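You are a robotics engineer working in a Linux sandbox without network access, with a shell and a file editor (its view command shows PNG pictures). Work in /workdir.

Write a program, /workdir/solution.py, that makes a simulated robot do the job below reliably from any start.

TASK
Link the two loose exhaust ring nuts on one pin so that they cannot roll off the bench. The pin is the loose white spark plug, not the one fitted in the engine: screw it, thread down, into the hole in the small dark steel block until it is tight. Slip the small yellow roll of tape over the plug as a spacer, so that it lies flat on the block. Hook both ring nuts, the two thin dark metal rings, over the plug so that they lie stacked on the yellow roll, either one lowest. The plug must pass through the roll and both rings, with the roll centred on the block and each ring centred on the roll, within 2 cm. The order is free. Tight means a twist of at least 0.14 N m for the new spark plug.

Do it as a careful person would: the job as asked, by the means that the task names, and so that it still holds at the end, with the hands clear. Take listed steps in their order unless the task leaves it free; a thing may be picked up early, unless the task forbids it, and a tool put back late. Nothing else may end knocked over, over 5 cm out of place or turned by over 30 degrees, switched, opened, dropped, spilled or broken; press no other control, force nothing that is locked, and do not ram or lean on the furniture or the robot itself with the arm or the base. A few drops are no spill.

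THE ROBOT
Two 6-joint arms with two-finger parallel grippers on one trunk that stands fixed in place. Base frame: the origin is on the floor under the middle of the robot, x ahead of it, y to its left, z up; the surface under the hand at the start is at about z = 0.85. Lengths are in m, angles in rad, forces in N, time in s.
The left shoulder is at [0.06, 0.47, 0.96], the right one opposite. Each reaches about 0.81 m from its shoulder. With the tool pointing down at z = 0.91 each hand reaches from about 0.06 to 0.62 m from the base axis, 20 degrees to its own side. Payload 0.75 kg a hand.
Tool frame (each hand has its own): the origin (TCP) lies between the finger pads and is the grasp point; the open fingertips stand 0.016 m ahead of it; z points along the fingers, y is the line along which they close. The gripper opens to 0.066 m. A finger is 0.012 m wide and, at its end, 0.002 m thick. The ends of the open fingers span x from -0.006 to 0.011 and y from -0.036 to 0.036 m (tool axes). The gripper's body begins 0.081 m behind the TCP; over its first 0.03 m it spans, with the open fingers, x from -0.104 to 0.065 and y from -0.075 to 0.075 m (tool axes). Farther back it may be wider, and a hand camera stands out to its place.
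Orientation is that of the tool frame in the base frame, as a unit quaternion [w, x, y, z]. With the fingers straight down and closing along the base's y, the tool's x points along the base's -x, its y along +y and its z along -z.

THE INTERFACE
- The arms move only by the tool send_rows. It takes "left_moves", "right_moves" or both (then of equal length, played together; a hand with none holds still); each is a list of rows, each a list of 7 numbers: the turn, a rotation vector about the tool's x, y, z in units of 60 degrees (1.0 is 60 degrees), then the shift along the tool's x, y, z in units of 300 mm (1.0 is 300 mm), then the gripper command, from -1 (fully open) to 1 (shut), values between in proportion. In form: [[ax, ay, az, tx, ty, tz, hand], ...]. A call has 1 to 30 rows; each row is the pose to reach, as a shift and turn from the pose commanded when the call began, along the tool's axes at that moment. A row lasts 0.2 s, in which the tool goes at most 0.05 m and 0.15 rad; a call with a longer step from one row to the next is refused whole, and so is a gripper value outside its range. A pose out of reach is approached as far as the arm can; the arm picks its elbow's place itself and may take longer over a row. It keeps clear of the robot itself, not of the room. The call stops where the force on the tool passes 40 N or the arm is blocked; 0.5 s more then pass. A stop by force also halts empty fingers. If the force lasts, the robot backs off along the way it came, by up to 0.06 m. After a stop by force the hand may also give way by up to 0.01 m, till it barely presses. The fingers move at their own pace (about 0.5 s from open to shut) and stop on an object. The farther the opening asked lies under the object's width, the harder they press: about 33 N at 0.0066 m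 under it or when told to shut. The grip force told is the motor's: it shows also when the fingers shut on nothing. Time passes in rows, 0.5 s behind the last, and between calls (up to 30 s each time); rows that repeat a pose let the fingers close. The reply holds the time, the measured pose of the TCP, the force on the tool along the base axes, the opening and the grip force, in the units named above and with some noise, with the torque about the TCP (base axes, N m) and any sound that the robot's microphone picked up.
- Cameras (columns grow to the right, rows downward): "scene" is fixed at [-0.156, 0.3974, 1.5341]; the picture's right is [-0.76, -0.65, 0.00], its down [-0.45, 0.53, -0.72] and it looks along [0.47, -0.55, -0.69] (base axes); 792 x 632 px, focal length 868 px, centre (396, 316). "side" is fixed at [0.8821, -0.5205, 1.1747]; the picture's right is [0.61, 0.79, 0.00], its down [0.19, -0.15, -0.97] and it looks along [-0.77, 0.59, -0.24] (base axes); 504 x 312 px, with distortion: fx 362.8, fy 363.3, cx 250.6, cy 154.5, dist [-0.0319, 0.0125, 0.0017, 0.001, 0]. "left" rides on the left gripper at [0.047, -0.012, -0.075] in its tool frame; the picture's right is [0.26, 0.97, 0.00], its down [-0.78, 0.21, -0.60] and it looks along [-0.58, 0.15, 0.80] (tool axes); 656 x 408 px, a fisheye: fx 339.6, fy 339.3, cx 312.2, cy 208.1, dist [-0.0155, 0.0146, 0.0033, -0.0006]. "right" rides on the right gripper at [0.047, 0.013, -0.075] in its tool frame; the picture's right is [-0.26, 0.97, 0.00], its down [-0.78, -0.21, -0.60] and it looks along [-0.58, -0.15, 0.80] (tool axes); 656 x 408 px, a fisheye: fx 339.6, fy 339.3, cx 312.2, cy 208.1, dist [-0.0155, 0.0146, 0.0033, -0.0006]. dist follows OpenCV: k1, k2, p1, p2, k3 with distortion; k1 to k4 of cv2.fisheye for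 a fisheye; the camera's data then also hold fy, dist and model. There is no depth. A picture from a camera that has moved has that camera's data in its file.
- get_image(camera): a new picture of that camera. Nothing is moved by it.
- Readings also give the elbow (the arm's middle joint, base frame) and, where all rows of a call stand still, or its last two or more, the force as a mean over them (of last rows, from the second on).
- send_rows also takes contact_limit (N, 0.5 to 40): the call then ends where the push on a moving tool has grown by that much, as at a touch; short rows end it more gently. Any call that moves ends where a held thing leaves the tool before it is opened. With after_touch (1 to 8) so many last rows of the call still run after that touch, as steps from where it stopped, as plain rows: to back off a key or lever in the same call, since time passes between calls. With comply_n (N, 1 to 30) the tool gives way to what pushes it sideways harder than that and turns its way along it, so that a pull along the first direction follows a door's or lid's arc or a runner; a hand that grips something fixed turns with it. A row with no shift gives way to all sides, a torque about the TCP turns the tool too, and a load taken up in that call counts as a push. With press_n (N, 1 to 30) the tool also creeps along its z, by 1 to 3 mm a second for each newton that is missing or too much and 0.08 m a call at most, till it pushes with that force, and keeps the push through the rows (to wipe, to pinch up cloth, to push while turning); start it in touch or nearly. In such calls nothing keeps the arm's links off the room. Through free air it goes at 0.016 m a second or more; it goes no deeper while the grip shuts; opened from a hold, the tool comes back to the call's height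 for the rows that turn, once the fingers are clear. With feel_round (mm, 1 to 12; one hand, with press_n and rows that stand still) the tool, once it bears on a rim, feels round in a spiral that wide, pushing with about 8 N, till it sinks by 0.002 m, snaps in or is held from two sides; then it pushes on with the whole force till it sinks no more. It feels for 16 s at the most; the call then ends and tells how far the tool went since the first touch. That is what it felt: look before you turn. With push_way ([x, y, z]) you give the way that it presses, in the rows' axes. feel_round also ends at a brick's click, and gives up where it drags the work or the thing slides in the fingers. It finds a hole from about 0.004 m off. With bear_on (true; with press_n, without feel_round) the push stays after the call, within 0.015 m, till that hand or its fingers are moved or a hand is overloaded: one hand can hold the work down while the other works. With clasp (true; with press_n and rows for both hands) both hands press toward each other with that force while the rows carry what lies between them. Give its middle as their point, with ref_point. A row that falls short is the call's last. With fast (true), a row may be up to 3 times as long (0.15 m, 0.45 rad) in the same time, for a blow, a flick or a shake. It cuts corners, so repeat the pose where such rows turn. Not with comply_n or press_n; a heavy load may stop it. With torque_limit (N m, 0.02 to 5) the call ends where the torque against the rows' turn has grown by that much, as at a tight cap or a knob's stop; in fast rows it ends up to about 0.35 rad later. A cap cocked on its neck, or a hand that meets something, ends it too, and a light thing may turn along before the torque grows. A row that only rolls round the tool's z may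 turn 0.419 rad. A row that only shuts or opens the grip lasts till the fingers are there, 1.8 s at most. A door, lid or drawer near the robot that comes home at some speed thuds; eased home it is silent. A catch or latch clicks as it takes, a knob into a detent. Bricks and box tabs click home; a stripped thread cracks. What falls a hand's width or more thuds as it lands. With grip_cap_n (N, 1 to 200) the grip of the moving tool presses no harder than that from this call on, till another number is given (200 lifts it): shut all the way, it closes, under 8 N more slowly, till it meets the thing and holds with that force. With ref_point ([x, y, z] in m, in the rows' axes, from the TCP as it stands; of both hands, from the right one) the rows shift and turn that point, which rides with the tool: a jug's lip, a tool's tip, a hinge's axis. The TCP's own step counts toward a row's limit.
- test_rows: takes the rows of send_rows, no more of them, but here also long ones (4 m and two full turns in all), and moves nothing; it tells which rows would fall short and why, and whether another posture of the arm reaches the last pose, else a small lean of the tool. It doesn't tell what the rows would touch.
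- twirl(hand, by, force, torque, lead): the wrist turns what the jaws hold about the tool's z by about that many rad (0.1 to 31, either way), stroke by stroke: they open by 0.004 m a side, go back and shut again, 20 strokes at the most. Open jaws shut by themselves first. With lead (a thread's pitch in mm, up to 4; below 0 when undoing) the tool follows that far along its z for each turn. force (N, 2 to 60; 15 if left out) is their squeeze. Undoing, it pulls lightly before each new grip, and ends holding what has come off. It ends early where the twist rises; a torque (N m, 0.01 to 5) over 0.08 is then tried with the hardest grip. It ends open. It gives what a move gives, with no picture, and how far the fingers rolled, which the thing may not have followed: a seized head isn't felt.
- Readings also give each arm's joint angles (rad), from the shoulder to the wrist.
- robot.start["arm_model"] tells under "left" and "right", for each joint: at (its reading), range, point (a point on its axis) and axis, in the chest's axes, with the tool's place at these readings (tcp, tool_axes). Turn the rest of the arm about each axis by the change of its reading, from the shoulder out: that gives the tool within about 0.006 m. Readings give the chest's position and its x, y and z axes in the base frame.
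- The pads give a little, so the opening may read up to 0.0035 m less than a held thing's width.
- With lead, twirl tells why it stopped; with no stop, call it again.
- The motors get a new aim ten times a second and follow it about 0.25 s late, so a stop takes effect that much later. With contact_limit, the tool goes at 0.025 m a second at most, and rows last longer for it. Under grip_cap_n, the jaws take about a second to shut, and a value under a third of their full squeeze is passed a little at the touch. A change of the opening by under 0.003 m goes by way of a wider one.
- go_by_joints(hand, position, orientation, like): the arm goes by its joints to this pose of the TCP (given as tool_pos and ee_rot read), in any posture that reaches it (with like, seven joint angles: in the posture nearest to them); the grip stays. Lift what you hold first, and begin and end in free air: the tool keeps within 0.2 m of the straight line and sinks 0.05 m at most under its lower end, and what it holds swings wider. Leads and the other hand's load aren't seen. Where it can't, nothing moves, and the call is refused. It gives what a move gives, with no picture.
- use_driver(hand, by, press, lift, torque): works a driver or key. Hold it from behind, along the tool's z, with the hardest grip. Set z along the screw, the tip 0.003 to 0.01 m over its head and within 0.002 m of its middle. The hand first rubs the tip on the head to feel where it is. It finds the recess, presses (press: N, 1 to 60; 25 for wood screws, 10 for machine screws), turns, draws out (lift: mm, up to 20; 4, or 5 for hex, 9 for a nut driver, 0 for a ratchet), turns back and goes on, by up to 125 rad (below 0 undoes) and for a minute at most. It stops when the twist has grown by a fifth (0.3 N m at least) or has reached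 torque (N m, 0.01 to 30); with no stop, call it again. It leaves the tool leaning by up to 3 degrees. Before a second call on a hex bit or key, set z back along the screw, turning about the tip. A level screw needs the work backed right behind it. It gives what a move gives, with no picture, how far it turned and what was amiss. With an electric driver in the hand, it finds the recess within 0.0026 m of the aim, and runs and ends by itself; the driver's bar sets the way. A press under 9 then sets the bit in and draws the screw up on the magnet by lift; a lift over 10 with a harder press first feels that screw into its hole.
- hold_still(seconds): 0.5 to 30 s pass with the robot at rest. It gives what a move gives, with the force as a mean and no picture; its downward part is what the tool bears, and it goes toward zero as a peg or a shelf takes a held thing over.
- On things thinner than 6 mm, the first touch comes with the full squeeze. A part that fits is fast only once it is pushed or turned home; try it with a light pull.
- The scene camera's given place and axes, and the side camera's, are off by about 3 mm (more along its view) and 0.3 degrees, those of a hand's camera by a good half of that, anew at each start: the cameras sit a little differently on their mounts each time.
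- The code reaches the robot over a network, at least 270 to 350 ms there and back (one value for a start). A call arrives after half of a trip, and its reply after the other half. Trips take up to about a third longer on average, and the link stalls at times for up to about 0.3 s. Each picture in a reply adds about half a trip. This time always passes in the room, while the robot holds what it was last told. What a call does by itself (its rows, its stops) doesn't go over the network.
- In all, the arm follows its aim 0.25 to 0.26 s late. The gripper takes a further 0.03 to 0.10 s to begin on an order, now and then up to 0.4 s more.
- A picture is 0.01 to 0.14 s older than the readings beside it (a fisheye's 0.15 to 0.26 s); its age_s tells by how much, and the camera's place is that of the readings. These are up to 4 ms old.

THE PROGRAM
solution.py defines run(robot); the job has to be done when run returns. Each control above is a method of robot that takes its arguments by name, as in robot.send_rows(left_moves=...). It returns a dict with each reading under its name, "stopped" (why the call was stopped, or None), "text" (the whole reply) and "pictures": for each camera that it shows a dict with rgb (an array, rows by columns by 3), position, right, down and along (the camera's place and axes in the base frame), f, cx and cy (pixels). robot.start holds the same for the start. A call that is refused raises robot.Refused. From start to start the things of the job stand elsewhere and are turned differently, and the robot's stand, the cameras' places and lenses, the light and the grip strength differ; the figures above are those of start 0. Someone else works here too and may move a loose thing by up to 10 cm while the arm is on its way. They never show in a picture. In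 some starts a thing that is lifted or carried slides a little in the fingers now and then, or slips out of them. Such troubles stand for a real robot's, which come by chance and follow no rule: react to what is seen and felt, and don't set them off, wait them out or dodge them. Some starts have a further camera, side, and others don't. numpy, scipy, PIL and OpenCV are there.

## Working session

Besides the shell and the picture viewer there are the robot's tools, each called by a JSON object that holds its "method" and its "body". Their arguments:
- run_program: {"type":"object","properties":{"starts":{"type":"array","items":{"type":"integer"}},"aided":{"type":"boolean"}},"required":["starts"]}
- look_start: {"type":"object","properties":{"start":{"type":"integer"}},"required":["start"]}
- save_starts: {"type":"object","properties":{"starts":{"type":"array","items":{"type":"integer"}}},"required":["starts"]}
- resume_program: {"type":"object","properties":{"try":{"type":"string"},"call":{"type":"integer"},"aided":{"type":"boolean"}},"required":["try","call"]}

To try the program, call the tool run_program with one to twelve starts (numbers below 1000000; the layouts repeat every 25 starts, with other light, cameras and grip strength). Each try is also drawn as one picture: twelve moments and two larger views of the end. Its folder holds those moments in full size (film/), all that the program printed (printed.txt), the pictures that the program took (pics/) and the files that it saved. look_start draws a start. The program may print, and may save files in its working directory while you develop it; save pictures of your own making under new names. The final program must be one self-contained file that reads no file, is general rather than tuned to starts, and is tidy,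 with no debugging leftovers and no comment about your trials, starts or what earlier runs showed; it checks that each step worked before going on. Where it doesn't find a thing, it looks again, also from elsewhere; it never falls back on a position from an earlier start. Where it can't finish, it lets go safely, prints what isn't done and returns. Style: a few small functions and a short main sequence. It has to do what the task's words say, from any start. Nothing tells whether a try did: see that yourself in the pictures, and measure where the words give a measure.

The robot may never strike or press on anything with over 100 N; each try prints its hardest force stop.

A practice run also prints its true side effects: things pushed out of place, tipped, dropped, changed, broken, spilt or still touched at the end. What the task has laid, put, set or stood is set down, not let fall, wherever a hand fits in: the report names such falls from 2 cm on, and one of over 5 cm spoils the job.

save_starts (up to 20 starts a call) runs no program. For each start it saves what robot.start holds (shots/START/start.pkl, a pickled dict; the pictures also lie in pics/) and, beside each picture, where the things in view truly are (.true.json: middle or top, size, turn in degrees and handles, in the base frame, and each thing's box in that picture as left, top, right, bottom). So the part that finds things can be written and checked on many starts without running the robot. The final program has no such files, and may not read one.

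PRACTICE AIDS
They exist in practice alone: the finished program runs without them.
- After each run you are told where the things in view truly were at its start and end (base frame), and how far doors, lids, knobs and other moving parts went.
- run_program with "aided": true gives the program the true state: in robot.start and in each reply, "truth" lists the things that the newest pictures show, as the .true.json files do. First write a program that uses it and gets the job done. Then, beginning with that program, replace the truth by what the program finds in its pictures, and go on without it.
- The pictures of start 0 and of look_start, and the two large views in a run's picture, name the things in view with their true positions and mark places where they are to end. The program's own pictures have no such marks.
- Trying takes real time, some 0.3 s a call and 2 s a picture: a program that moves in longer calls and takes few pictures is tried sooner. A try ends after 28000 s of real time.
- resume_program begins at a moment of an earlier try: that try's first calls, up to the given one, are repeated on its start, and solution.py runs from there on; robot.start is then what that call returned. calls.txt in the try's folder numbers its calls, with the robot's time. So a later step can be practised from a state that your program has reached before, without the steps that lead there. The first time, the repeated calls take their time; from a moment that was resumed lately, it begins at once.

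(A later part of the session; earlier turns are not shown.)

{"method": "run_program", "body": {"starts": [17], "aided": true}}

```text
start 17: the program ran to its end; ended at 221 s after 137 calls; force stops 0; side effects: none; picture: runs/006_start17/film.png
truly, at the start (base frame, m): spark plug stand middle [0.322, -0.047, 0.861], turned 22.0 degrees; insulating tape middle [0.452, -0.212, 0.86], turned 44.0 degrees; exhaust ring nut middle [0.283, 0.059, 0.854], turned 72.0 degrees; exhaust ring nut middle [0.298, 0.137, 0.855], turned 102.0 degrees; new spark plug middle [0.34, -0.15, 0.887], turned -90.0 degrees; oil filler cap middle [0.456, 0.228, 1.029], turned -90.0 degrees; drive sprocket middle [0.339, 0.257, 0.929], turned to 0.0 degrees (shut 0.0, open 360.0); black air filter middle [0.396, 0.287, 1.068], turned -91.0 degrees; air box cover middle [0.397, 0.288, 1.079], turned -91.0 degrees; sale page middle [0.424, -0.265, 0.85], its own corners [[0.276, -0.118, 0.85], [0.272, -0.407, 0.854], [0.571, -0.413, 0.85], [0.576, -0.123, 0.85]], 100% lying open; yellow-edged page middle [0.407, 0.189, 0.85], its own corners [[0.29, 0.341, 0.85], [0.274, 0.052, 0.85], [0.523, 0.037, 0.85], [0.54, 0.327, 0.85]], 100% lying open; gear lever middle [0.316, 0.275, 0.865], turned to -0.0 degrees (shut 0.0, open 24.0); moped engine middle [0.425, 0.32, 0.953], turned -90.0 degrees; advert page middle [0.387, 0.29, 0.85], its own corners [[0.246, 0.408, 0.85], [0.239, 0.183, 0.853], [0.528, 0.173, 0.85], [0.536, 0.397, 0.85]], 100% lying open; flywheel middle [0.341, 0.369, 0.924], turned to 0.4 degrees (shut 0.0, open 360.0); black saddle middle [0.615, 0.055, 0.986], turned -91.0 degrees
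truly, at the end (base frame, m): spark plug stand middle [0.322, -0.047, 0.861], turned 22.0 degrees; insulating tape middle [0.452, -0.212, 0.86], turned 44.0 degrees; exhaust ring nut middle [0.283, 0.059, 0.854], turned 72.0 degrees; exhaust ring nut middle [0.298, 0.137, 0.855], turned 102.0 degrees; drive sprocket middle [0.339, 0.257, 0.929], turned to 0.0 degrees (shut 0.0, open 360.0); yellow-edged page middle [0.407, 0.189, 0.85], its own corners [[0.29, 0.341, 0.85], [0.274, 0.052, 0.85], [0.523, 0.037, 0.85], [0.54, 0.327, 0.85]], 100% lying open; gear lever middle [0.316, 0.275, 0.865], turned to -0.0 degrees (shut 0.0, open 24.0); oil filler cap middle [0.456, 0.228, 1.029], turned -90.0 degrees; black air filter middle [0.396, 0.287, 1.068], turned -91.0 degrees; air box cover middle [0.397, 0.288, 1.079], turned -91.0 degrees; advert page middle [0.387, 0.29, 0.85], its own corners [[0.246, 0.408, 0.85], [0.239, 0.183, 0.853], [0.528, 0.173, 0.85], [0.536, 0.397, 0.85]], 100% lying open; moped engine middle [0.425, 0.32, 0.953], turned -90.0 degrees; flywheel middle [0.341, 0.369, 0.924], turned to 0.4 degrees (shut 0.0, open 360.0); new spark plug middle [0.34, -0.15, 0.887], turned -90.0 degrees; taped carton middle [0.588, 0.086, 0.881], turned -91.0 degrees; black saddle middle [0.615, 0.055, 0.986], turned -91.0 degrees
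truly, parts that move: drive sprocket turns from 0 (shut) to 360 (open) degrees: 0 at the start, 0 to 0 on the way, 0 at the end; gear lever turns from 0 (shut) to 24 (open) degrees: -0 at the start, -0 to -0 on the way, -0 at the end; flywheel turns from 0 (shut) to 360 (open) degrees: 0.4 at the start, 0.4 to 0.4 on the way, 0.4 at the end; brake arm turns from 0 (shut) to 25 (open) degrees: -0 at the start, -0 to -0 on the way, -0 at the end; right red clip turns from 0 (shut) to 80 (open) degrees: -0 at the start, -0 to -0 on the way, -0 at the end; left red clip turns from 0 (shut) to 80 (open) degrees: -0 at the start, -0 to -0 on the way, -0 at the end; yellow latch turns from 0 (shut) to 80 (open) degrees: -0 at the start, -0 to -0 on the way, -0 at the end; clear organiser cover turns from 0 (shut) to 85 (open) degrees: -0 at the start, -0 to -0 on the way, -0 at the end
```

```bash
cd /workdir; cat runs/006*/out.txt
```

```text
 t 5.5 miss [ 0.1   2.28 -0.54] [-0.16 -0.2  -0.17] bias [ 5.4  8.4 -9.4  0.8  5.5  8.4] q [ 0.83 -0.29  1.68 -0.    1.75  0.83] None
 t 7.9 miss [-3.6  -2.14 -2.55] [-0.13  0.05  0.33] bias [ -5.5  12.8 -23.1  -1.3  16.   -8.7] q [ 0.88 -0.06  1.48  0.    1.72  0.89] None
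 t 10.2 miss [ 3.4  -1.17  3.14] [-0.04  0.07  0.01] bias [ 1.7  1.9  1.  -2.8  2.9 -1.8] q [1.05 0.05 1.37 0.   1.72 1.05] None
 t 12.6 miss [-2.06 -0.84 -3.68] [0.38 0.18 0.02] bias [-3.6 -0.5 -7.9 -2.2  6.8 -7.4] q [1.05 0.29 1.12 0.   1.73 1.05] None
 t 15.0 miss [-0.81 -0.67  0.91] [ 0.44  0.13 -0.07] bias [ -6.  -10.8  12.   -1.5 -10.8  -8.5] q [1.19 0.45 0.89 0.   1.8  1.18] None
 t 19.2 miss [ 0.36  2.34 -2.74] [ 0.18 -0.08 -0.12] bias [-3.5 -6.5 -2.8 -0.  -2.  -5.2] q [ 1.12  0.18  1.51 -0.16  1.04  0.38] None
 t 23.7 miss [2.1  1.26 2.3 ] [-0.2   0.03 -0.14] bias [ 3.2 -5.2  2.9 -2.4 -6.4  3.9] q [ 1.01  0.26  1.25  0.    1.63 -0.74] None
 t 28.3 miss [-0.93 -0.62 -0.28] [ 0.09 -0.21 -0.09] bias [-0.9 -4.5  1.2  1.3 -4.5  1.9] q [1.   0.4  1.03 0.05 1.88 0.31] None
 t 33.8 miss [ 0.85 -0.72 -1.62] [-0.21 -0.02  0.03] bias [ 0.8 -5.3 -3.1 -0.2  4.   2.9] q [1.07 0.21 1.27 0.   1.66 1.86] None
 t 37.9 miss [-1.18  1.26  1.43] [-0.02 -0.13  0.2 ] bias [-2.7 -0.2 -5.3  2.2 -1.3 -2.5] q [ 1.3   0.03  1.73 -0.53  1.28  1.43] None
 t 43.5 miss [-0.48  3.64 -0.67] [-0.27  0.19  0.33] bias [ 2.3  0.3  2.4 -1.5  0.1  4.2] q [ 0.64 -0.43  1.87 -0.    1.72  0.63] None
 t 45.9 miss [ 0.49  2.12 -2.5 ] [0.13 0.29 0.02] bias [ 1.  -6.   0.3 -6.4  6.   2.7] q [ 0.67 -0.21  1.68  0.01  1.68  0.67] None
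 t 48.2 miss [-2.36 -1.3  -0.73] [-0.57 -0.45  0.02] bias [-11.    0.1  -8.3   5.9   5.1  -7.5] q [ 0.94 -0.2   1.66 -0.01  1.68  0.94] None
 t 50.6 miss [ 0.74 -1.04  0.71] [ 0.05  0.17 -0.19] bias [-6.2  0.3 -6.2  2.9  1.6 -6.4] q [0.91 0.07 1.39 0.   1.69 0.92] None
 t 53.0 miss [ 0.23 -0.44  2.5 ] [-0.4  -0.03  0.22] bias [ -7.   -4.4   8.6   6.6 -14.4  -2.7] q [ 1.11  0.16  1.26 -0.    1.73  1.1 ] None
 t 55.4 miss [ 1.02  0.52 -2.98] [ 0.07  0.05 -0.41] bias [-4.9 -5.4  0.   5.2 -4.2 -8.1] q [1.11 0.42 0.97 0.   1.76 1.11] None
 t 59.5 miss [ 1.72  0.06 -1.53] [ 0.09 -0.16  0.2 ] bias [-0.9 -7.7 -3.4  3.6  5.1 -0.5] q [ 0.99 -0.02  1.77 -0.1   0.97  0.24] None
 t 64.1 miss [-0.4  -0.31  1.97] [ 0.32 -0.01  0.04] bias [ 1.1 -2.8 -2.6 -0.2  3.5  2.6] q [ 0.78 -0.02  1.69  0.    1.47 -0.96] None
 t 68.6 miss [0.1  0.13 1.15] [-0.26 -0.06  0.01] bias [-0.8 -4.7  3.5  3.2 -3.1  0.4] q [0.78 0.16 1.49 0.02 1.76 0.08] None
 t 74.6 miss [-0.4  0.6 -1.3] [-0.04  0.2   0.18] bias [-1.7 -7.5  2.5  1.2 -2.3  2.8] q [ 0.79 -0.01  1.69  0.    1.46  1.74] None
 t 79.2 miss [-0.23 -0.11  0.94] [ 0.31 -0.26  0.15] bias [-2.8 -1.6 -1.1  3.6  2.2  1.4] q [ 1.09 -0.31  2.12 -0.52  1.12  1.27] None
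(np.float64(0.4299761859978213), 4320) 8.24160099029541
left [-0.25 -0.05  0.24  1.05  0.5  -5.25] [ 0.8 -0.7  1.6] [-0.12  0.17  0.   -0.17 -0.18  0.01] [1.5 1.8 1.5]
right [ 1.5   0.16 -0.04 -4.29 -0.1   3.45] [-0.8  0.7 -0.1] [-0.06 -0.    0.01 -0.12  0.02  0.  ] [-0.8  1.3  2.3]
 t 90.7 miss [ 1.37 -1.54 -0.65] [-0.14  0.54 -0.32] bias [ 5.  -5.5  3.7 -4.7 -5.8  7. ] q [ 0.88  0.03  1.77 -0.07  1.02  0.38] None
   t 92.2 miss [-0.03  1.09 -1.11] [-0.18 -0.14  0.28] bias [ 1.9 -9.3  4.4 -0.9 -3.6  7.7] q [ 0.89  0.03  1.77 -0.08  1.01  0.38] None
     t 93.7 miss [-0.51 -0.25 -0.18] [ 0.19  0.15 -0.47] bias [ 2.  -7.8  2.2 -2.5 -2.8 -0.6] q [ 0.88  0.03  1.78 -0.07  1.02  0.39] None
 t 95.8 miss [1.45 0.11 2.5 ] [ 0.16 -0.1   0.2 ] bias [ 2.  -6.   8.  -6.5 -6.   9.2] q [ 0.88  0.07  1.86 -0.09  0.89  0.4 ] None
   t 97.2 miss [ 0.47 -0.37 -0.11] [ 0.08  0.03 -0.01] bias [ 4.3 -5.7  7.1 -8.7 -4.3 12. ] q [ 0.88  0.07  1.87 -0.09  0.89  0.41] None
     t 98.6 miss [-0.42 -0.33 -0.21] [-0.23 -0.21 -0.04] bias [ 1.  -5.1  5.3 -0.6 -5.   4.8] q [ 0.89  0.07  1.87 -0.1   0.89  0.42] None
 t 101.4 miss [-1.62 -0.3  -0.03] [ 0.07 -0.13  0.15] bias [-1.8  0.6 -3.1  0.3  0.1  4.4] q [0.83 0.26 1.58 0.07 1.3  0.27] None
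   t 102.9 miss [ 0.32  0.88 -1.33] [-0.07  0.    0.05] bias [-2.9 -4.  -0.9  1.1  1.7  4. ] q [0.82 0.27 1.57 0.08 1.3  0.26] None
     t 104.3 miss [-0.53 -0.07 -1.05] [-0.33  0.24 -0.18] bias [-4.1 -8.2  1.6  1.8 -3.7 -0.4] q [0.82 0.27 1.57 0.08 1.31 0.27] None
 t 108.9 miss [ 1.3  -1.21  1.27] [ 0.15 -0.23 -0.3 ] bias [-0.9 -4.6  0.1  4.1 -2.6 -3.7] q [ 0.98  0.24  1.64 -0.29  1.26  1.59] None
   t 110.3 miss [-1.13  0.48  0.08] [0.24 0.29 0.11] bias [-0.8 -2.5 -1.1 -2.6 -1.2  0.1] q [ 0.98  0.24  1.64 -0.28  1.26  1.58] None
     t 111.7 miss [ 0.82 -0.12 -0.28] [-0.36 -0.21  0.11] bias [-0.8 -5.8  1.3  4.  -3.9 -0.2] q [ 0.99  0.25  1.64 -0.3   1.27  1.59] None
 t 116.2 miss [ 0.1   0.44 -0.09] [ 0.14 -0.24 -0.14] bias [ -3.3  -6.5  -0.4  16.3  -0.8 -15.3] q [ 0.97 -0.07  2.16 -0.45  0.55  0.8 ] None
   t 117.7 miss [-0.51 -0.61  0.43] [ 0.01 -0.08 -0.35] bias [ -6.3  -4.1  -2.1  24.8  -4.7 -29.5] q [ 0.97 -0.07  2.16 -0.45  0.56  0.8 ] None
     t 119.2 miss [-0.95  1.09  0.73] [0.25 0.35 0.48] bias [-4.  -2.  -0.4  2.3 -1.5 -4.6] q [ 0.96 -0.07  2.15 -0.42  0.55  0.76] None
 t 121.3 miss [ 1.1  -1.17 -1.57] [-0.15 -0.02  0.08] bias [ 1.  -4.7 -3.3  5.3  3.9 -2.2] q [ 0.99 -0.06  2.27 -0.58  0.46  0.96] None
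   t 122.8 miss [-0.15  0.13 -0.36] [ 0.16  0.15 -0.05] bias [ 2.1 -5.1 -4.   1.4  7.  -0.7] q [ 1.   -0.06  2.27 -0.58  0.47  0.96] None
     t 124.2 miss [0.68 0.55 1.14] [ 0.07 -0.44 -0.12] bias [ -1.   -5.1  -3.   19.5   5.  -19.3] q [ 1.   -0.06  2.27 -0.6   0.47  0.98] None
 t 126.4 miss [ 0.43 -1.81 -1.41] [-0.39  0.65 -0.04] bias [ 7.  -7.  -0.7 -2.  -1.4  4.4] q [ 0.99 -0.15  2.18 -0.39  0.63  0.75] None
   t 127.8 miss [-1.81  2.    0.78] [ 0.4  -0.1   0.44] bias [ 1.8 -4.3 -2.8 -2.6  5.4  4.1] q [ 1.   -0.16  2.18 -0.42  0.62  0.77] None
     t 129.3 miss [ 1.04 -0.99  1.13] [-0.05 -0.32 -0.27] bias [ 2.1 -2.  -2.8  7.6  2.5  2.8] q [ 1.   -0.16  2.18 -0.43  0.63  0.78] None
 t 132.1 miss [-2.83  1.22 -1.3 ] [-0.21  0.56 -0.15] bias [-2.5 -6.5  1.5  2.7 -6.  -3.1] q [ 1.03  0.27  1.49 -0.02  1.06  0.25] None
   t 133.5 miss [ 2.16 -0.48 -1.99] [-0.22 -0.11  0.02] bias [  0.8 -11.3   2.1   5.4  -3.8   0. ] q [ 1.02  0.27  1.49 -0.03  1.05  0.24] None
     t 135.0 miss [-1.02 -0.63 -2.41] [-0.44  0.14  0.07] bias [ -1.1 -13.9  -0.7   7.3  -6.3  -0.8] q [ 1.03  0.27  1.5  -0.03  1.05  0.24] None
 t 137.2 miss [0.78 1.41 5.47] [ 0.56 -0.34 -0.18] bias [-1.7 -7.6  6.4  9.  -8.4 -5.1] q [ 1.02  0.29  1.57 -0.04  0.93  0.26] None
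   t 138.7 miss [-0.47 -0.15  0.29] [ 0.22 -0.07  0.15] bias [-1.7 -4.   1.   7.4 -2.5 -2.4] q [ 1.02  0.29  1.59 -0.03  0.92  0.25] None
     t 140.1 miss [ 0.14 -0.17 -0.24] [-0.07  0.06 -0.14] bias [-1.7 -5.   2.1  7.7 -4.5 -4.7] q [ 1.02  0.3   1.58 -0.04  0.93  0.26] None
 t 142.0 miss [-1.08 -0.5  -1.2 ] [0.36 0.05 0.15] bias [-1.7 -0.9 -9.5  2.8  8.6 -0.7] q [ 1.02  0.33  1.65 -0.04  0.83  0.27] None
   t 143.5 miss [ 1.53 -0.55  0.48] [-0.64  0.03 -0.37] bias [-1.7 -6.6  3.1  9.9 -9.2 -7.8] q [ 1.02  0.34  1.62 -0.05  0.86  0.28] None
     t 144.9 miss [-0.93  1.18 -3.03] [0.19 0.37 0.17] bias [ -1.7 -12.1   1.1  -0.1  -1.5  -0.9] q [ 1.02  0.34  1.64 -0.03  0.83  0.26] None
 t 148.6 miss [0.38 0.36 3.57] [ 0.29 -0.37  0.14] bias [-2.6 -6.7  3.3  3.5 -1.4  0.1] q [ 1.11  0.38  1.34 -0.26  1.28  1.15] None
   t 150.1 miss [-0.09 -0.68  0.32] [-0.32  0.06 -0.07] bias [-2.8 -8.1  6.8  4.4 -1.4  1. ] q [ 1.11  0.39  1.34 -0.26  1.29  1.15] None
     t 151.5 miss [-0.18 -0.3  -1.6 ] [-0.02  0.16 -0.36] bias [ -2.8 -10.    5.    2.8  -1.   -5. ] q [ 1.11  0.39  1.34 -0.25  1.28  1.16] None
 t 154.6 miss [-0.75  0.14  0.52] [-0.23  0.45  0.09] bias [ -3.3 -12.1  12.2  -0.5 -14.7  -1.3] q [ 0.59  0.13  1.73 -0.02  0.86  0.16] None
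   t 156.1 miss [ 0.95 -0.8  -0.69] [ 0.33 -0.06 -0.13] bias [ -3.3 -11.8   8.3  -6.2  -6.7   2.3] q [ 0.58  0.13  1.74 -0.02  0.84  0.16] None
     t 157.5 miss [ 0.3  -1.81 -0.1 ] [ 0.07  0.17 -0.25] bias [  1.4 -11.8   6.9  -9.8  -8.2   4. ] q [ 0.58  0.13  1.74 -0.02  0.85  0.16] None
 t 159.7 miss [ 1.27 -0.54  4.64] [ 0.34 -0.26  0.52] bias [  7.4  -3.6  10.3 -24.  -11.   28.2] q [ 0.58  0.2   1.84 -0.03  0.66  0.17] None
   t 161.1 miss [ 0.78 -0.49 -1.24] [-0.08 -0.16 -0.39] bias [  6.9  -6.3   9.  -14.1  -6.5  14.5] q [ 0.59  0.21  1.85 -0.05  0.66  0.21] None
     t 162.6 miss [-1.04 -0.61 -1.84] [-0.27  0.29  0.05] bias [  6.9  -8.4   7.1 -13.2  -9.4  14.8] q [ 0.59  0.21  1.85 -0.04  0.66  0.19] None
 t 164.5 miss [-0.84  0.58 -0.38] [ 0.23 -0.52  0.46] bias [  6.9  -4.2  -3.9 -11.8   7.7  19. ] q [ 0.59  0.24  1.89 -0.06  0.58  0.2 ] None
   t 166.0 miss [-0.71  0.23  0.52] [-0.09  0.42 -0.4 ] bias [  5.2  -4.9   1.5 -12.3  -4.7  11.1] q [ 0.59  0.24  1.87 -0.05  0.61  0.21] None
     t 167.4 miss [-0.03 -0.85 -0.99] [0.12 0.08 0.13] bias [  8.6  -5.   -2.1 -13.9  -0.3  21.3] q [ 0.58  0.24  1.88 -0.05  0.6   0.2 ] None
 t 169.9 miss [-1.88  4.41  0.97] [-0.08  0.31 -0.05] bias [ -2.8 -10.2   9.7 -10.5 -13.1   8.1] q [ 0.6   0.12  1.68 -0.02  0.92  0.17] None
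   t 171.4 miss [ 1.87 -2.05 -2.45] [ 0.07  0.01 -0.31] bias [  3.7 -13.2   5.2 -11.8  -4.9   8.9] q [ 0.58  0.12  1.69 -0.02  0.9   0.15] None
     t 172.8 miss [-0.27 -0.41 -0.27] [-0.12  0.25 -0.31] bias [  3.4 -14.7   7.7 -10.1 -11.2   2.7] q [ 0.58  0.12  1.69 -0.02  0.92  0.16] None
 t 180.7 miss [ 4.86 -1.54 -6.1 ] [ 1.24 -0.03  0.19] bias [  0.7  -4.5   5.7   4.3 -10.3   2. ] q [ 1.13  0.1   1.76 -0.21  0.79  0.44] None
   t 182.2 miss [-0.66 -0.94 -3.13] [-0.35  0.24  0.18] bias [ 0.2 -7.7 -1.8  1.5  3.6 -4.1] q [ 1.14  0.08  1.78 -0.2   0.77  0.45] None
     t 183.7 miss [-0.28  0.49  0.05] [ 0.47 -0.11 -0.45] bias [ 0.2 -8.4  1.   1.6 -4.1  5.7] q [ 1.14  0.08  1.77 -0.2   0.79  0.44] None
 t 186.0 miss [-0.45 -0.94  1.3 ] [-0.38  0.03  0.25] bias [-1.7 -6.4  1.4  2.9 -1.6 -2.9] q [ 1.14  0.16  1.91 -0.26  0.56  0.53] None
   t 187.4 miss [ 0.63  1.87 -1.56] [ 0.23 -0.08  0.25] bias [ -0.5  -6.3   1.4  11.3  -0.4 -11.4] q [ 1.13  0.16  1.92 -0.27  0.56  0.53] None
     t 188.9 miss [-1.44  1.19 -1.82] [ 0.36  0.19 -0.15] bias [-1.8 -6.3 -2.5  8.7 -2.9 -8. ] q [ 1.14  0.16  1.92 -0.26  0.56  0.52] None
 t 191.1 miss [ 0.21 -1.75  2.36] [-0.34 -0.23 -0.08] bias [ -3.5  -4.2   1.   11.9  -1.8 -10.7] q [ 1.14  0.23  1.96 -0.33  0.44  0.59] None
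   t 192.5 miss [ 0.5   1.05 -0.08] [-0.02  0.19  0.31] bias [ -1.   -2.9  -0.5   8.2  -2.8 -11.5] q [ 1.13  0.23  1.97 -0.32  0.44  0.59] None
     t 194.0 miss [-0.58 -1.19  0.44] [-0.34 -0.12 -0.25] bias [ -2.3  -2.2  -2.2   8.4   5.1 -10.2] q [ 1.14  0.23  1.97 -0.32  0.43  0.59] None
 t 196.3 miss [-1.79  1.55 -2.86] [ 0.28  0.32 -0.39] bias [ -1.7  -1.1 -11.3  -0.4   7.7   1.2] q [ 1.13  0.09  1.83 -0.21  0.71  0.45] None
   t 197.8 miss [ 0.    1.49 -0.01] [ 0.33  0.09 -0.03] bias [ -0.3   0.6 -11.6  -2.1   1.    5.6] q [ 1.13  0.09  1.82 -0.21  0.72  0.46] None
     t 199.3 miss [ 1.93 -2.18  2.85] [-0.76 -0.36  0.16] bias [  1.2   1.1 -11.6   1.   10.3   0.9] q [ 1.13  0.09  1.82 -0.22  0.71  0.47] None
 t 201.6 miss [-0.78 -0.95  2.83] [-0.01  0.1   0.06] bias [-2.2  2.4 -2.8  1.3 -1.  -3.3] q [ 0.99 -0.12  1.99 -0.1   0.74  0.25] None
   t 203.0 miss [-0.37  0.16 -0.14] [0.02 0.   0.09] bias [-3.5  3.2 -4.   3.7 -1.1 -7.5] q [ 0.98 -0.12  2.   -0.1   0.73  0.25] None
     t 204.4 miss [ 0.72 -1.31  0.37] [-0.2   0.06  0.06] bias [-2.7 -0.2  0.2  0.4 -1.1 -6.6] q [ 0.98 -0.11  2.   -0.1   0.72  0.24] None
 t 206.7 miss [ 1.34  2.6  -0.07] [-0.05 -0.17  0.08] bias [-1.   4.6 -6.8 -0.4  3.9 -0.5] q [ 0.98 -0.02  2.15 -0.14  0.48  0.28] None
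   t 208.2 miss [ 1.4   1.48 -0.23] [0.23 0.12 0.23] bias [ 3.9  3.8 -5.1 -1.5 -1.5  1.7] q [ 0.98 -0.01  2.14 -0.14  0.49  0.28] None
     t 209.6 miss [ 0.02 -0.28  0.35] [-0.12  0.23 -0.17] bias [  6.9   3.8  -3.2 -16.4  -3.   17.9] q [ 0.98 -0.01  2.14 -0.12  0.48  0.27] None
 t 211.8 miss [-1.38 -1.22  1.61] [-0.06 -0.02 -0.26] bias [  2.6   7.2  -1.3 -19.1  -7.2  20.6] q [ 0.99  0.07  2.2  -0.18  0.35  0.33] None
   t 213.3 miss [ 1.15  1.23 -1.18] [-0.02 -0.32  0.04] bias [ 5.2  6.2 -6.8 -5.7  2.5 11.3] q [ 0.98  0.07  2.21 -0.19  0.33  0.34] None
     t 214.7 miss [-0.58 -0.08  0.52] [0.27 0.52 0.27] bias [  4.7   5.8  -0.  -17.2 -12.9  16.1] q [ 0.98  0.07  2.19 -0.17  0.36  0.33] None
 t 217.1 miss [ 1.11 -0.85 -0.44] [-0.3  -0.33 -0.15] bias [  5.9   4.3  -2.7 -16.3  -1.   18.8] q [ 0.98 -0.09  2.05 -0.11  0.65  0.25] None
   t 218.5 miss [-0.31  0.69  0.16] [ 0.16 -0.03  0.42] bias [ 2.9  5.7 -3.  -5.7 -5.   2.6] q [ 0.99 -0.1   2.05 -0.12  0.66  0.27] None
     t 219.9 miss [ 0.72 -1.92  1.89] [-0.43 -0.49 -0.1 ] bias [ 0.4  6.5 -3.  -0.   3.3 -1.6] q [ 0.99 -0.09  2.05 -0.12  0.65  0.26] None
real time 237.35976481437683
```

```bash
cd /workdir; ls; ls dev; cat dev/p1_core.py
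```

```text
dev
pics
runs
shots
solution.py
start0
an1.py
an2.py
an3.py
an4.py
an5.py
an6.py
ba.py
cam.py
crop.py
devwrap.py
e1.py
explib.py
kin.py
m1.png
m2.png
mont.py
p1_core.py
true_005_start11.pkl
true_005_start17.pkl
true_28.pkl
true_3.pkl
truth.py
import cv2
import numpy as np
from scipy.optimize import least_squares
from scipy.spatial.transform import Rotation

BENCH = 0.85
PAPER = BENCH + 0.0005
UP = np.array([0.0, 0.0, 1.0])
JAW = 0.066
JOINTS = [0, 1, 3, 4, 5, 6]
FRICTION = np.array([2.5, 15.0, 7.0, 3.0, 5.0, 4.0]) * 1e-3
ERROR_SIZE = np.repeat([0.05, 0.008, 0.004, 0.003, 0.002], [6, 3, 3, 3, 3])


# ---------------------------------------------------------------- geometry

def turn(vector):
    return Rotation.from_rotvec(vector).as_matrix()


def turn_vector(matrix):
    return Rotation.from_matrix(matrix).as_rotvec()


def unit(v):
    return v / np.linalg.norm(v, axis=-1, keepdims=True)


def apply(matrix, v):
    return (matrix @ v[..., None])[..., 0]


def attitude(heading, lean):
    """Tool axes for fingers that point down, leaning toward the heading (degrees)."""
    return Rotation.from_euler("ZY", [heading, 180 - lean], degrees=True).as_matrix()


# ---------------------------------------------------------------- arm

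class Arm:
    """One arm, moved by where it truly is: its readings corrected by self.error."""

    def __init__(self, robot, side):
        self.robot, self.side = robot, side
        model = robot.start["arm_model"][side]
        chest = np.array(robot.start["chest position"])
        self.at, self.range, axes, points = (np.array(model[k])[JOINTS] for k in ("at", "range", "axis", "point"))
        self.axes, self.points, self.tcp = unit(axes), points + chest, model["tcp"] + chest
        self.tool = turn(turn_vector(np.transpose(model["tool_axes"])))
        self.shoulder = self.points[1]
        self.error = np.zeros(len(ERROR_SIZE))
        self.read(robot.start)
        self.command, self.bias, self.opening = self.q.copy(), np.zeros(6), JAW
        axes, place = camera_frame(robot.start["pictures"][side])
        self.mount = self.tool.T @ axes, self.tool.T @ (place - self.tcp)

    def chain(self, q, error):
        """Tool axes, TCP and Jacobian at joint readings q (one set or many)."""
        R = turn(error[9:12])
        t = self.shoulder - R @ self.shoulder + error[6:9]
        axes, points = [], []
        for k in range(6):
            axes.append(R @ self.axes[k])
            points.append(R @ self.points[k] + t)
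            R = R @ turn(np.multiply.outer(q[..., k] + error[k] - self.at[k], self.axes[k]))
            t = points[k] - R @ self.points[k]
        p = R @ self.tcp + t
        columns = [np.concatenate(np.broadcast_arrays(a, np.cross(a, p - c)), -1) for a, c in zip(axes, points)]
        return R @ self.tool, p, np.stack(columns, -1)

    def pose(self, q=None):
        return self.chain(self.q if q is None else q, self.error)[:2]

    def nominal(self, q):
        return self.chain(q, 0 * self.error)[:2]

    def solve(self, R, p, q, error=None):
        """Joint readings near q that bring the tool to R, p (one pose or many)."""
        q = np.zeros(np.shape(p)[:-1] + (6,)) + q
        for _ in range(40):
            R1, p1, J = self.chain(q, self.error if error is None else error)
            miss = np.concatenate([turn_vector(R @ R1.swapaxes(-1, -2)), p - p1], -1)
            if abs(miss).max() < 1e-5:
                break
            Jt = J.swapaxes(-1, -2)
            step = np.linalg.solve(Jt @ J + 1e-5 * np.eye(6), Jt @ miss[..., None])[..., 0]
            q = q + step / np.maximum(1, abs(step).max(-1, keepdims=True) / 0.4)
        return q

    def read(self, reply):
        self.reply, self.gap = reply, reply[self.side + "_finger_gap"]
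        q = np.array(reply[self.side + "_joint angles"])[JOINTS]
        _, p, J = self.chain(q, 0 * self.error)
        J = J[3:]
        self.q = q + J.T @ np.linalg.solve(J @ J.T + 0.02 * np.eye(3), reply[self.side + "_tool_pos"] - p)

    def follow(self, path, opening=None, rest=2, **limits):
        """Run through joint positions, each command leading its joint by that joint's friction."""
        self.opening = self.opening if opening is None else opening
        q, way = self.q, np.zeros(6)
        lead = np.clip((self.command - self.bias - q) / FRICTION, -1, 1)
        commands = []
        for target in path:
            going = abs(target - q) > 6e-4
            way = np.where(going, np.sign(target - q), way)
            lead = np.where(going, way, lead)
            commands.append(target + self.bias + lead * FRICTION)
            q = np.where(going, target, q)
        commands += commands[-1:] * rest
        while commands:
            stopped = self.send(commands[:30], limits)
            commands = commands[30:]
            if stopped:
                self.command, self.bias = self.q.copy(), np.zeros(6)
                return stopped
        offset = self.command - self.q
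        held = np.clip(self.bias, offset - FRICTION, offset + FRICTION)
        self.bias = np.where(way != 0, offset - way * FRICTION, held)

    def send(self, commands, limits):
        R0, p0 = self.nominal(self.command)
        R, p = self.nominal(np.array(commands))
        grip = np.full((len(p), 1), np.clip(1 - 2 * self.opening / JAW, -1, 1))
        rows = np.hstack([turn_vector(R0.T @ R) / np.radians(60), (p - p0) @ R0 / 0.3, grip])
        self.read(self.robot.send_rows(**{self.side + "_moves": rows.tolist()}, **limits))
        self.command = commands[-1]
        return self.reply["stopped"]

    def line(self, R, p, step=0.03):
        """Joint positions along the straight way from here to R, p."""
        R0, p0 = self.pose()
        w = turn_vector(R @ R0.T)
        n = int(max(np.linalg.norm(p - p0) / step, np.linalg.norm(w) / 0.08)) + 1
        path = [self.q]
        for s in np.arange(1, n + 1) / n:
            path.append(self.solve(turn(w * s) @ R0, p0 + (p - p0) * s, path[-1]))
        return path[1:]

    def move(self, R, p, step=0.03, **more):
        return self.follow(self.line(R, np.asarray(p), step), **more)

    def settle(self, R, p, within=0.0006, tries=5):
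        """Move to R, p and correct what friction leaves; tells whether it got there."""
        for _ in range(tries):
            self.move(R, p)
            R1, p1 = self.pose()
            if np.linalg.norm(p1 - p) < within and np.linalg.norm(turn_vector(R1 @ R.T)) < 12 * within:
                return True
        return False

    def look(self):
        return Shot(self, self.robot.get_image(camera=self.side)["pictures"][self.side])

    def camera(self, q, error):
        R, p, _ = self.chain(q, error)
        return R @ turn(error[12:15]) @ self.mount[0], p + R @ (self.mount[1] + error[15:18])


# ---------------------------------------------------------------- pictures

def camera_frame(picture):
    axes = np.column_stack([picture["right"], picture["down"], picture["along"]])
    return turn(turn_vector(axes)), np.array(picture["position"], float)


class Shot:
    """A picture from a hand's fisheye camera, with the place it was taken from."""

    def __init__(self, arm, picture):
        self.arm, self.rgb, self.gap = arm, picture["rgb"], arm.gap
        self.focal = np.array([picture["f"], picture["fy"]])
        self.centre = np.array([picture["cx"], picture["cy"]])
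        self.dist = np.r_[np.array(picture["dist"])[::-1], 1]
        axes, place = camera_frame(picture)
        R = axes @ arm.mount[0].T
        self.q = arm.solve(R, place - R @ arm.mount[1], arm.q, 0 * arm.error)
        self.place()

    def place(self):
        self.R, self.p = self.arm.camera(self.q, self.arm.error)

    def pixels(self, points):
        v = (points - self.p) @ self.R
        r = np.hypot(v[..., 0], v[..., 1]) + 1e-12
        angle = np.arctan2(r, v[..., 2])
        return v[..., :2] * (angle * np.polyval(self.dist, angle ** 2) / r)[..., None] * self.focal + self.centre

    def sample(self, image, points, outside=0):
        """The image's values where the points (rows by columns by 3) show in this picture."""
        uv = self.pixels(points).astype(np.float32)
        return cv2.remap(image, uv[..., 0], uv[..., 1], cv2.INTER_LINEAR, borderValue=(outside,) * 4)


def bench_grid(low, high, step, z):
    x, y = np.meshgrid(np.arange(low[0], high[0], step), np.arange(low[1], high[1], step))
    return np.stack([x, y, np.full_like(x, z)], -1)


# ---------------------------------------------------------------- calibration

def bench_marks(shot):
    """Spots of print and grain on the bench: their places, their rays in the camera, their looks."""
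    step, low = 0.0008, shot.p[:2] - 0.3
    flat = shot.sample(cv2.cvtColor(shot.rgb, cv2.COLOR_RGB2GRAY), bench_grid(low, low + 0.6, step, PAPER))
    keys, looks = cv2.SIFT_create(2000, contrastThreshold=0.015).detectAndCompute(flat, None)
    places = np.array([[*(low + step * np.array(k.pt)), PAPER] for k in keys]).reshape(-1, 3)
    return places, unit((places - shot.p) @ shot.R), looks


def common_marks(a, b):
    """The rays, in each of two pictures, of the marks that both show flat on the bench."""
    pairs = cv2.BFMatcher().knnMatch(a[2], b[2], k=2) if min(len(a[0]), len(b[0])) > 1 else []
    i, j = np.array([(m.queryIdx, m.trainIdx) for m, n in pairs if m.distance < 0.8 * n.distance], int).reshape(-1, 2).T
    near = np.linalg.norm(a[0][i] - b[0][j], axis=1) < 0.08
    i, j = i[near], j[near]
    flat = cv2.findHomography(a[0][i, :2], b[0][j, :2], cv2.RANSAC, 0.001)[1] if len(i) > 15 else None
    keep = np.flatnonzero(flat) if flat is not None and flat.sum() > 15 else np.zeros(0, int)
    keep = keep[::len(keep) // 50 + 1]
    return a[1][i[keep]], b[1][j[keep]]


def calibrate(arms, shots):
    """Fit the arms' errors so that all pictures agree on the bench; tells the misfit in pixels."""
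    marks = [bench_marks(s) for s in shots]
    links = [(i, j, *common_marks(marks[i], marks[j])) for i in range(len(shots)) for j in range(i)]
    first, second = (np.concatenate([np.full(len(link[2]), link[k]) for link in links]) for k in (0, 1))
    ray1, ray2 = (np.concatenate([link[k] for link in links]) for k in (2, 3))
    joints = np.array([s.q for s in shots])

    def misfit(x):
        R, p = np.zeros((len(shots), 3, 3)), np.zeros((len(shots), 3))
        for arm, error in zip(arms, x.reshape(len(arms), -1) * ERROR_SIZE):
            own = np.array([s.arm is arm for s in shots])
            R[own], p[own] = arm.camera(joints[own], error)
        ray = apply(R[first], ray1)
        mark = p[first] + ray * ((PAPER - p[first, 2]) / ray[:, 2])[:, None]
        return (unit(mark - p[second]) - apply(R[second], ray2)) * shots[0].focal[0]

    x = np.concatenate([arm.error / ERROR_SIZE for arm in arms])
    for scale in (20, 3, 1, 0.6, 0.6):
        weight = 1 / np.sqrt(1 + (misfit(x) ** 2).sum(1, keepdims=True) / scale ** 2)
        x = least_squares(lambda x: np.r_[(misfit(x) * weight).ravel(), x], x, max_nfev=3).x
    for arm, error in zip(arms, x.reshape(len(arms), -1) * ERROR_SIZE):
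        arm.error = error
    for shot in shots:
        shot.place()
    return np.median(np.linalg.norm(misfit(x), axis=1)), len(first)
```

```bash
cd /workdir; cat dev/e1.py dev/devwrap.py dev/mont.py dev/truth.py; ls runs/006_start17 runs/006_start17/pics
```

```text
def find(o,name): return [np.array(t['centre']) for t in o['truth'] if t['name']==name]
SURVEY={'right':[(0.24,-0.34,1.10,0,0),(0.29,-0.29,1.10,0,0),(0.24,-0.23,1.10,0,0),(0.29,-0.17,1.09,0,0),(0.24,-0.11,1.09,0,0),(0.27,-0.05,1.07,0,0),
                 (0.31,-0.12,1.03,45,25),(0.31,-0.22,1.03,100,0),(0.31,-0.22,1.03,40,-15),(0.31,-0.22,1.03,-55,0),(0.28,-0.24,1.02,0,30)],
        'left':[(0.24,0.27,1.12,0,0),(0.28,0.21,1.11,0,0),(0.24,0.15,1.10,0,0),(0.28,0.09,1.08,0,0),(0.24,0.03,1.07,0,0),
                 (0.30,0.04,1.03,-45,25),(0.29,0.10,1.05,-100,0),(0.29,0.10,1.06,-40,-10),(0.26,0.10,1.07,45,0),(0.26,0.12,1.03,0,30)]}
PARK={'right':(0.2,-0.4,1.12),'left':(0.16,0.36,1.16)}
def rep(a,R,p,tag=''):
    R1,p1=a.pose(); say(tag,'t',a.reply['t'],'miss',np.round((p1-p)*1e3,2),np.round(np.degrees(turn_vector(R1@R.T)),2),'bias',np.round(a.bias*1e3,1),'q',np.round(a.q,2),a.reply['stopped'])
def survey(robot):
    L,A=Arm(robot,'left'),Arm(robot,'right'); shots=[]
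    A.move(attitude(0,0),PARK['right'])
    for a in (L,A):
        for x,y,z,h,l in SURVEY[a.side]:
            a.move(attitude(h,l),(x,y,z)); rep(a,attitude(h,l),(x,y,z)); shots.append(a.look())
        if a is L: a.move(attitude(0,0),PARK[a.side])
    t=_time.time(); say(calibrate([L,A],shots),_time.time()-t)
    for a in (L,A): say(a.side,np.round(np.degrees(a.error[:6]),2),np.round(a.error[6:9]*1e3,1),np.round(np.degrees(a.error[9:15]),2),np.round(a.error[15:]*1e3,1))
    return L,A,shots
def run(robot):
    L,A,shots=survey(robot)
    plug,block,tape=(find(robot.start,n)[0] for n in('new spark plug','spark plug stand','insulating tape'))
    def visit(a,c,poses):
        for h,l,back,up in poses:
            R=attitude(h,l); p=np.array([c[0],c[1],up])-back*np.array([np.cos(np.radians(h)),np.sin(np.radians(h)),0])
            for k in range(3):
                a.move(R,p); rep(a,R,p,'  '*k)
            a.look()
    visit(A,plug,[(30,20,0,1.0),(30,20,0,0.96),(30,0,0,0.955),(-30,20,0,0.955),(30,35,0.02,0.95),(30,35,0.04,0.92),(30,35,0.04,0.97)])
    visit(A,block,[(45,20,0,0.99),(45,20,0,0.95),(45,20,0,0.92),(0,20,0,0.98)])
    visit(A,tape,[(25,25,0,0.98),(25,25,0,0.92),(25,25,0,0.90),(25,25,0,1.0)])
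    A.move(attitude(0,0),PARK['right'])
    for r in find(robot.start,'exhaust ring nut'):
        visit(L,r,[(-50,30,0,1.0),(-50,30,0,0.93),(-50,30,0,0.89),(-50,30,0,0.98)])

# ---- practice-only recorder
import pickle as _pk, builtins as _b, traceback as _tb, time as _time
def say(*a):
    with open("out.txt","a") as f: _b.print(*a,file=f)
class _Rec:
    def __init__(s,r): s._r=r; s.start=r.start; s.Refused=r.Refused; s.log=[('start',{},r.start)]
    def __getattr__(s,n):
        def f(**k):
            o=getattr(s._r,n)(**k); s.log.append((n,k,o)); return o
        return f
_run=run
def run(robot):
    np.set_printoptions(suppress=True,linewidth=200)
    r=_Rec(robot); t=_time.time()
    try: _run(r)
    except Exception: say(_tb.format_exc()); raise
    finally:
        say('real time',_time.time()-t); _pk.dump(r.log,open('log.pkl','wb'))
import cv2, numpy as np, sys
def mont(files, cols, w=None):
    ims=[cv2.imread(f) if isinstance(f,str) else f for f in files]
    if w is None: w=ims[0].shape[1]
    h=int(w*ims[0].shape[0]/ims[0].shape[1])
    ims=[cv2.resize(i,(w,h),interpolation=cv2.INTER_AREA if i.shape[1]>w else cv2.INTER_CUBIC) for i in ims]
    while len(ims)%cols: ims.append(np.zeros_like(ims[0]))
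    return np.vstack([np.hstack(ims[i:i+cols]) for i in range(0,len(ims),cols)])
if __name__=='__main__':
    cv2.imwrite(sys.argv[1],mont(sys.argv[4:],int(sys.argv[2]),int(sys.argv[3])))
import pickle, json, glob, numpy as np
def truth(s):
    T={}
    for f in glob.glob(f'/workdir/shots/{s}/pics/*.true.json'):
        for t in json.load(open(f))['things']:
            T[(t['name'],tuple(t.get('centre',())))]=t
    out={}
    for (n,c),t in sorted(T.items()): out.setdefault(n,[]).append(t)
    return out
def start(s): return pickle.load(open(f'/workdir/shots/{s}/start.pkl','rb'))
if __name__=='__main__':
    for s in range(25):
        T=truth(s); r=f'{s:2d} '
        for n in ('new spark plug','spark plug stand','insulating tape','exhaust ring nut'):
            for t in T[n]:
                c=np.array(t['centre'][:2])
                r+=f" {n.split()[-1]} L{np.linalg.norm(c-[.06,.47]):.3f} R{np.linalg.norm(c-[.06,-.47]):.3f} |"
        p=np.array(T['new spark plug'][0]['centre'])
        print(r, np.round(np.array(T['moped engine'][0]['centre'])-p,3), np.round(np.array(T['insulating tape'][0]['centre'])-p,3)[:2], np.round(np.array(T['spark plug stand'][0]['centre'])-p,3)[:2])
    names={}
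    for s in range(40):
        T=truth(s); p=np.array(T['new spark plug'][0]['centre']); p[2]=0
        for n,ts in T.items():
            for t in ts:
                if n not in names: names[n]=(np.round(np.array(t['centre'])-p,3),t.get('size'),t.get('yaw'),t.get('foot_top_z'))
    for n,v in names.items(): print(n,v)
runs/006_start17:
calls.txt
film
film.png
log.pkl
out.txt
pics
printed.txt
solution.py

runs/006_start17/pics:
000_left.json
000_left.png
000_right.json
000_right.png
000_scene.json
000_scene.png
000_side.json
000_side.png
004_left.json
004_left.png
006_left.json
006_left.png
008_left.json
008_left.png
011_left.json
011_left.png
013_left.json
013_left.png
016_left.json
016_left.png
018_left.json
018_left.png
021_left.json
021_left.png
024_left.json
024_left.png
026_left.json
026_left.png
030_right.json
030_right.png
032_right.json
032_right.png
035_right.json
035_right.png
037_right.json
037_right.png
039_right.json
039_right.png
042_right.json
042_right.png
045_right.json
045_right.png
047_right.json
047_right.png
050_right.json
050_right.png
053_right.json
053_right.png
055_right.json
055_right.png
060_right.json
060_right.png
065_right.json
065_right.png
070_right.json
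070_right.png
075_right.json
075_right.png
080_right.json
080_right.png
085_right.json
085_right.png
090_right.json
090_right.png
094_right.json
094_right.png
099_right.json
099_right.png
104_right.json
104_right.png
108_right.json
108_right.png
113_right.json
113_right.png
117_right.json
117_right.png
122_right.json
122_right.png
127_right.json
127_right.png
133_left.json
133_left.png
137_left.json
137_left.png
142_left.json
142_left.png
146_left.json
146_left.png
151_left.json
151_left.png
155_left.json
155_left.png
160_left.json
160_left.png
164_left.json
164_left.png
```

```bash
cd /workdir/runs/006_start17/pics; python ../../../dev/mont.py /workdir/dev/m1.png 3 656 060_right.png 065_right.png 070_right.png 075_right.png 080_right.png 085_right.png 094_right.png 099_right.png 104_right.png;  python ../../../dev/mont.py /workdir/dev/m2.png 3 656 113_right.png 117_right.png 122_right.png 133_left.png 137_left.png 142_left.png 151_left.png 155_left.png 160_left.png
```

```text
(no output)
```

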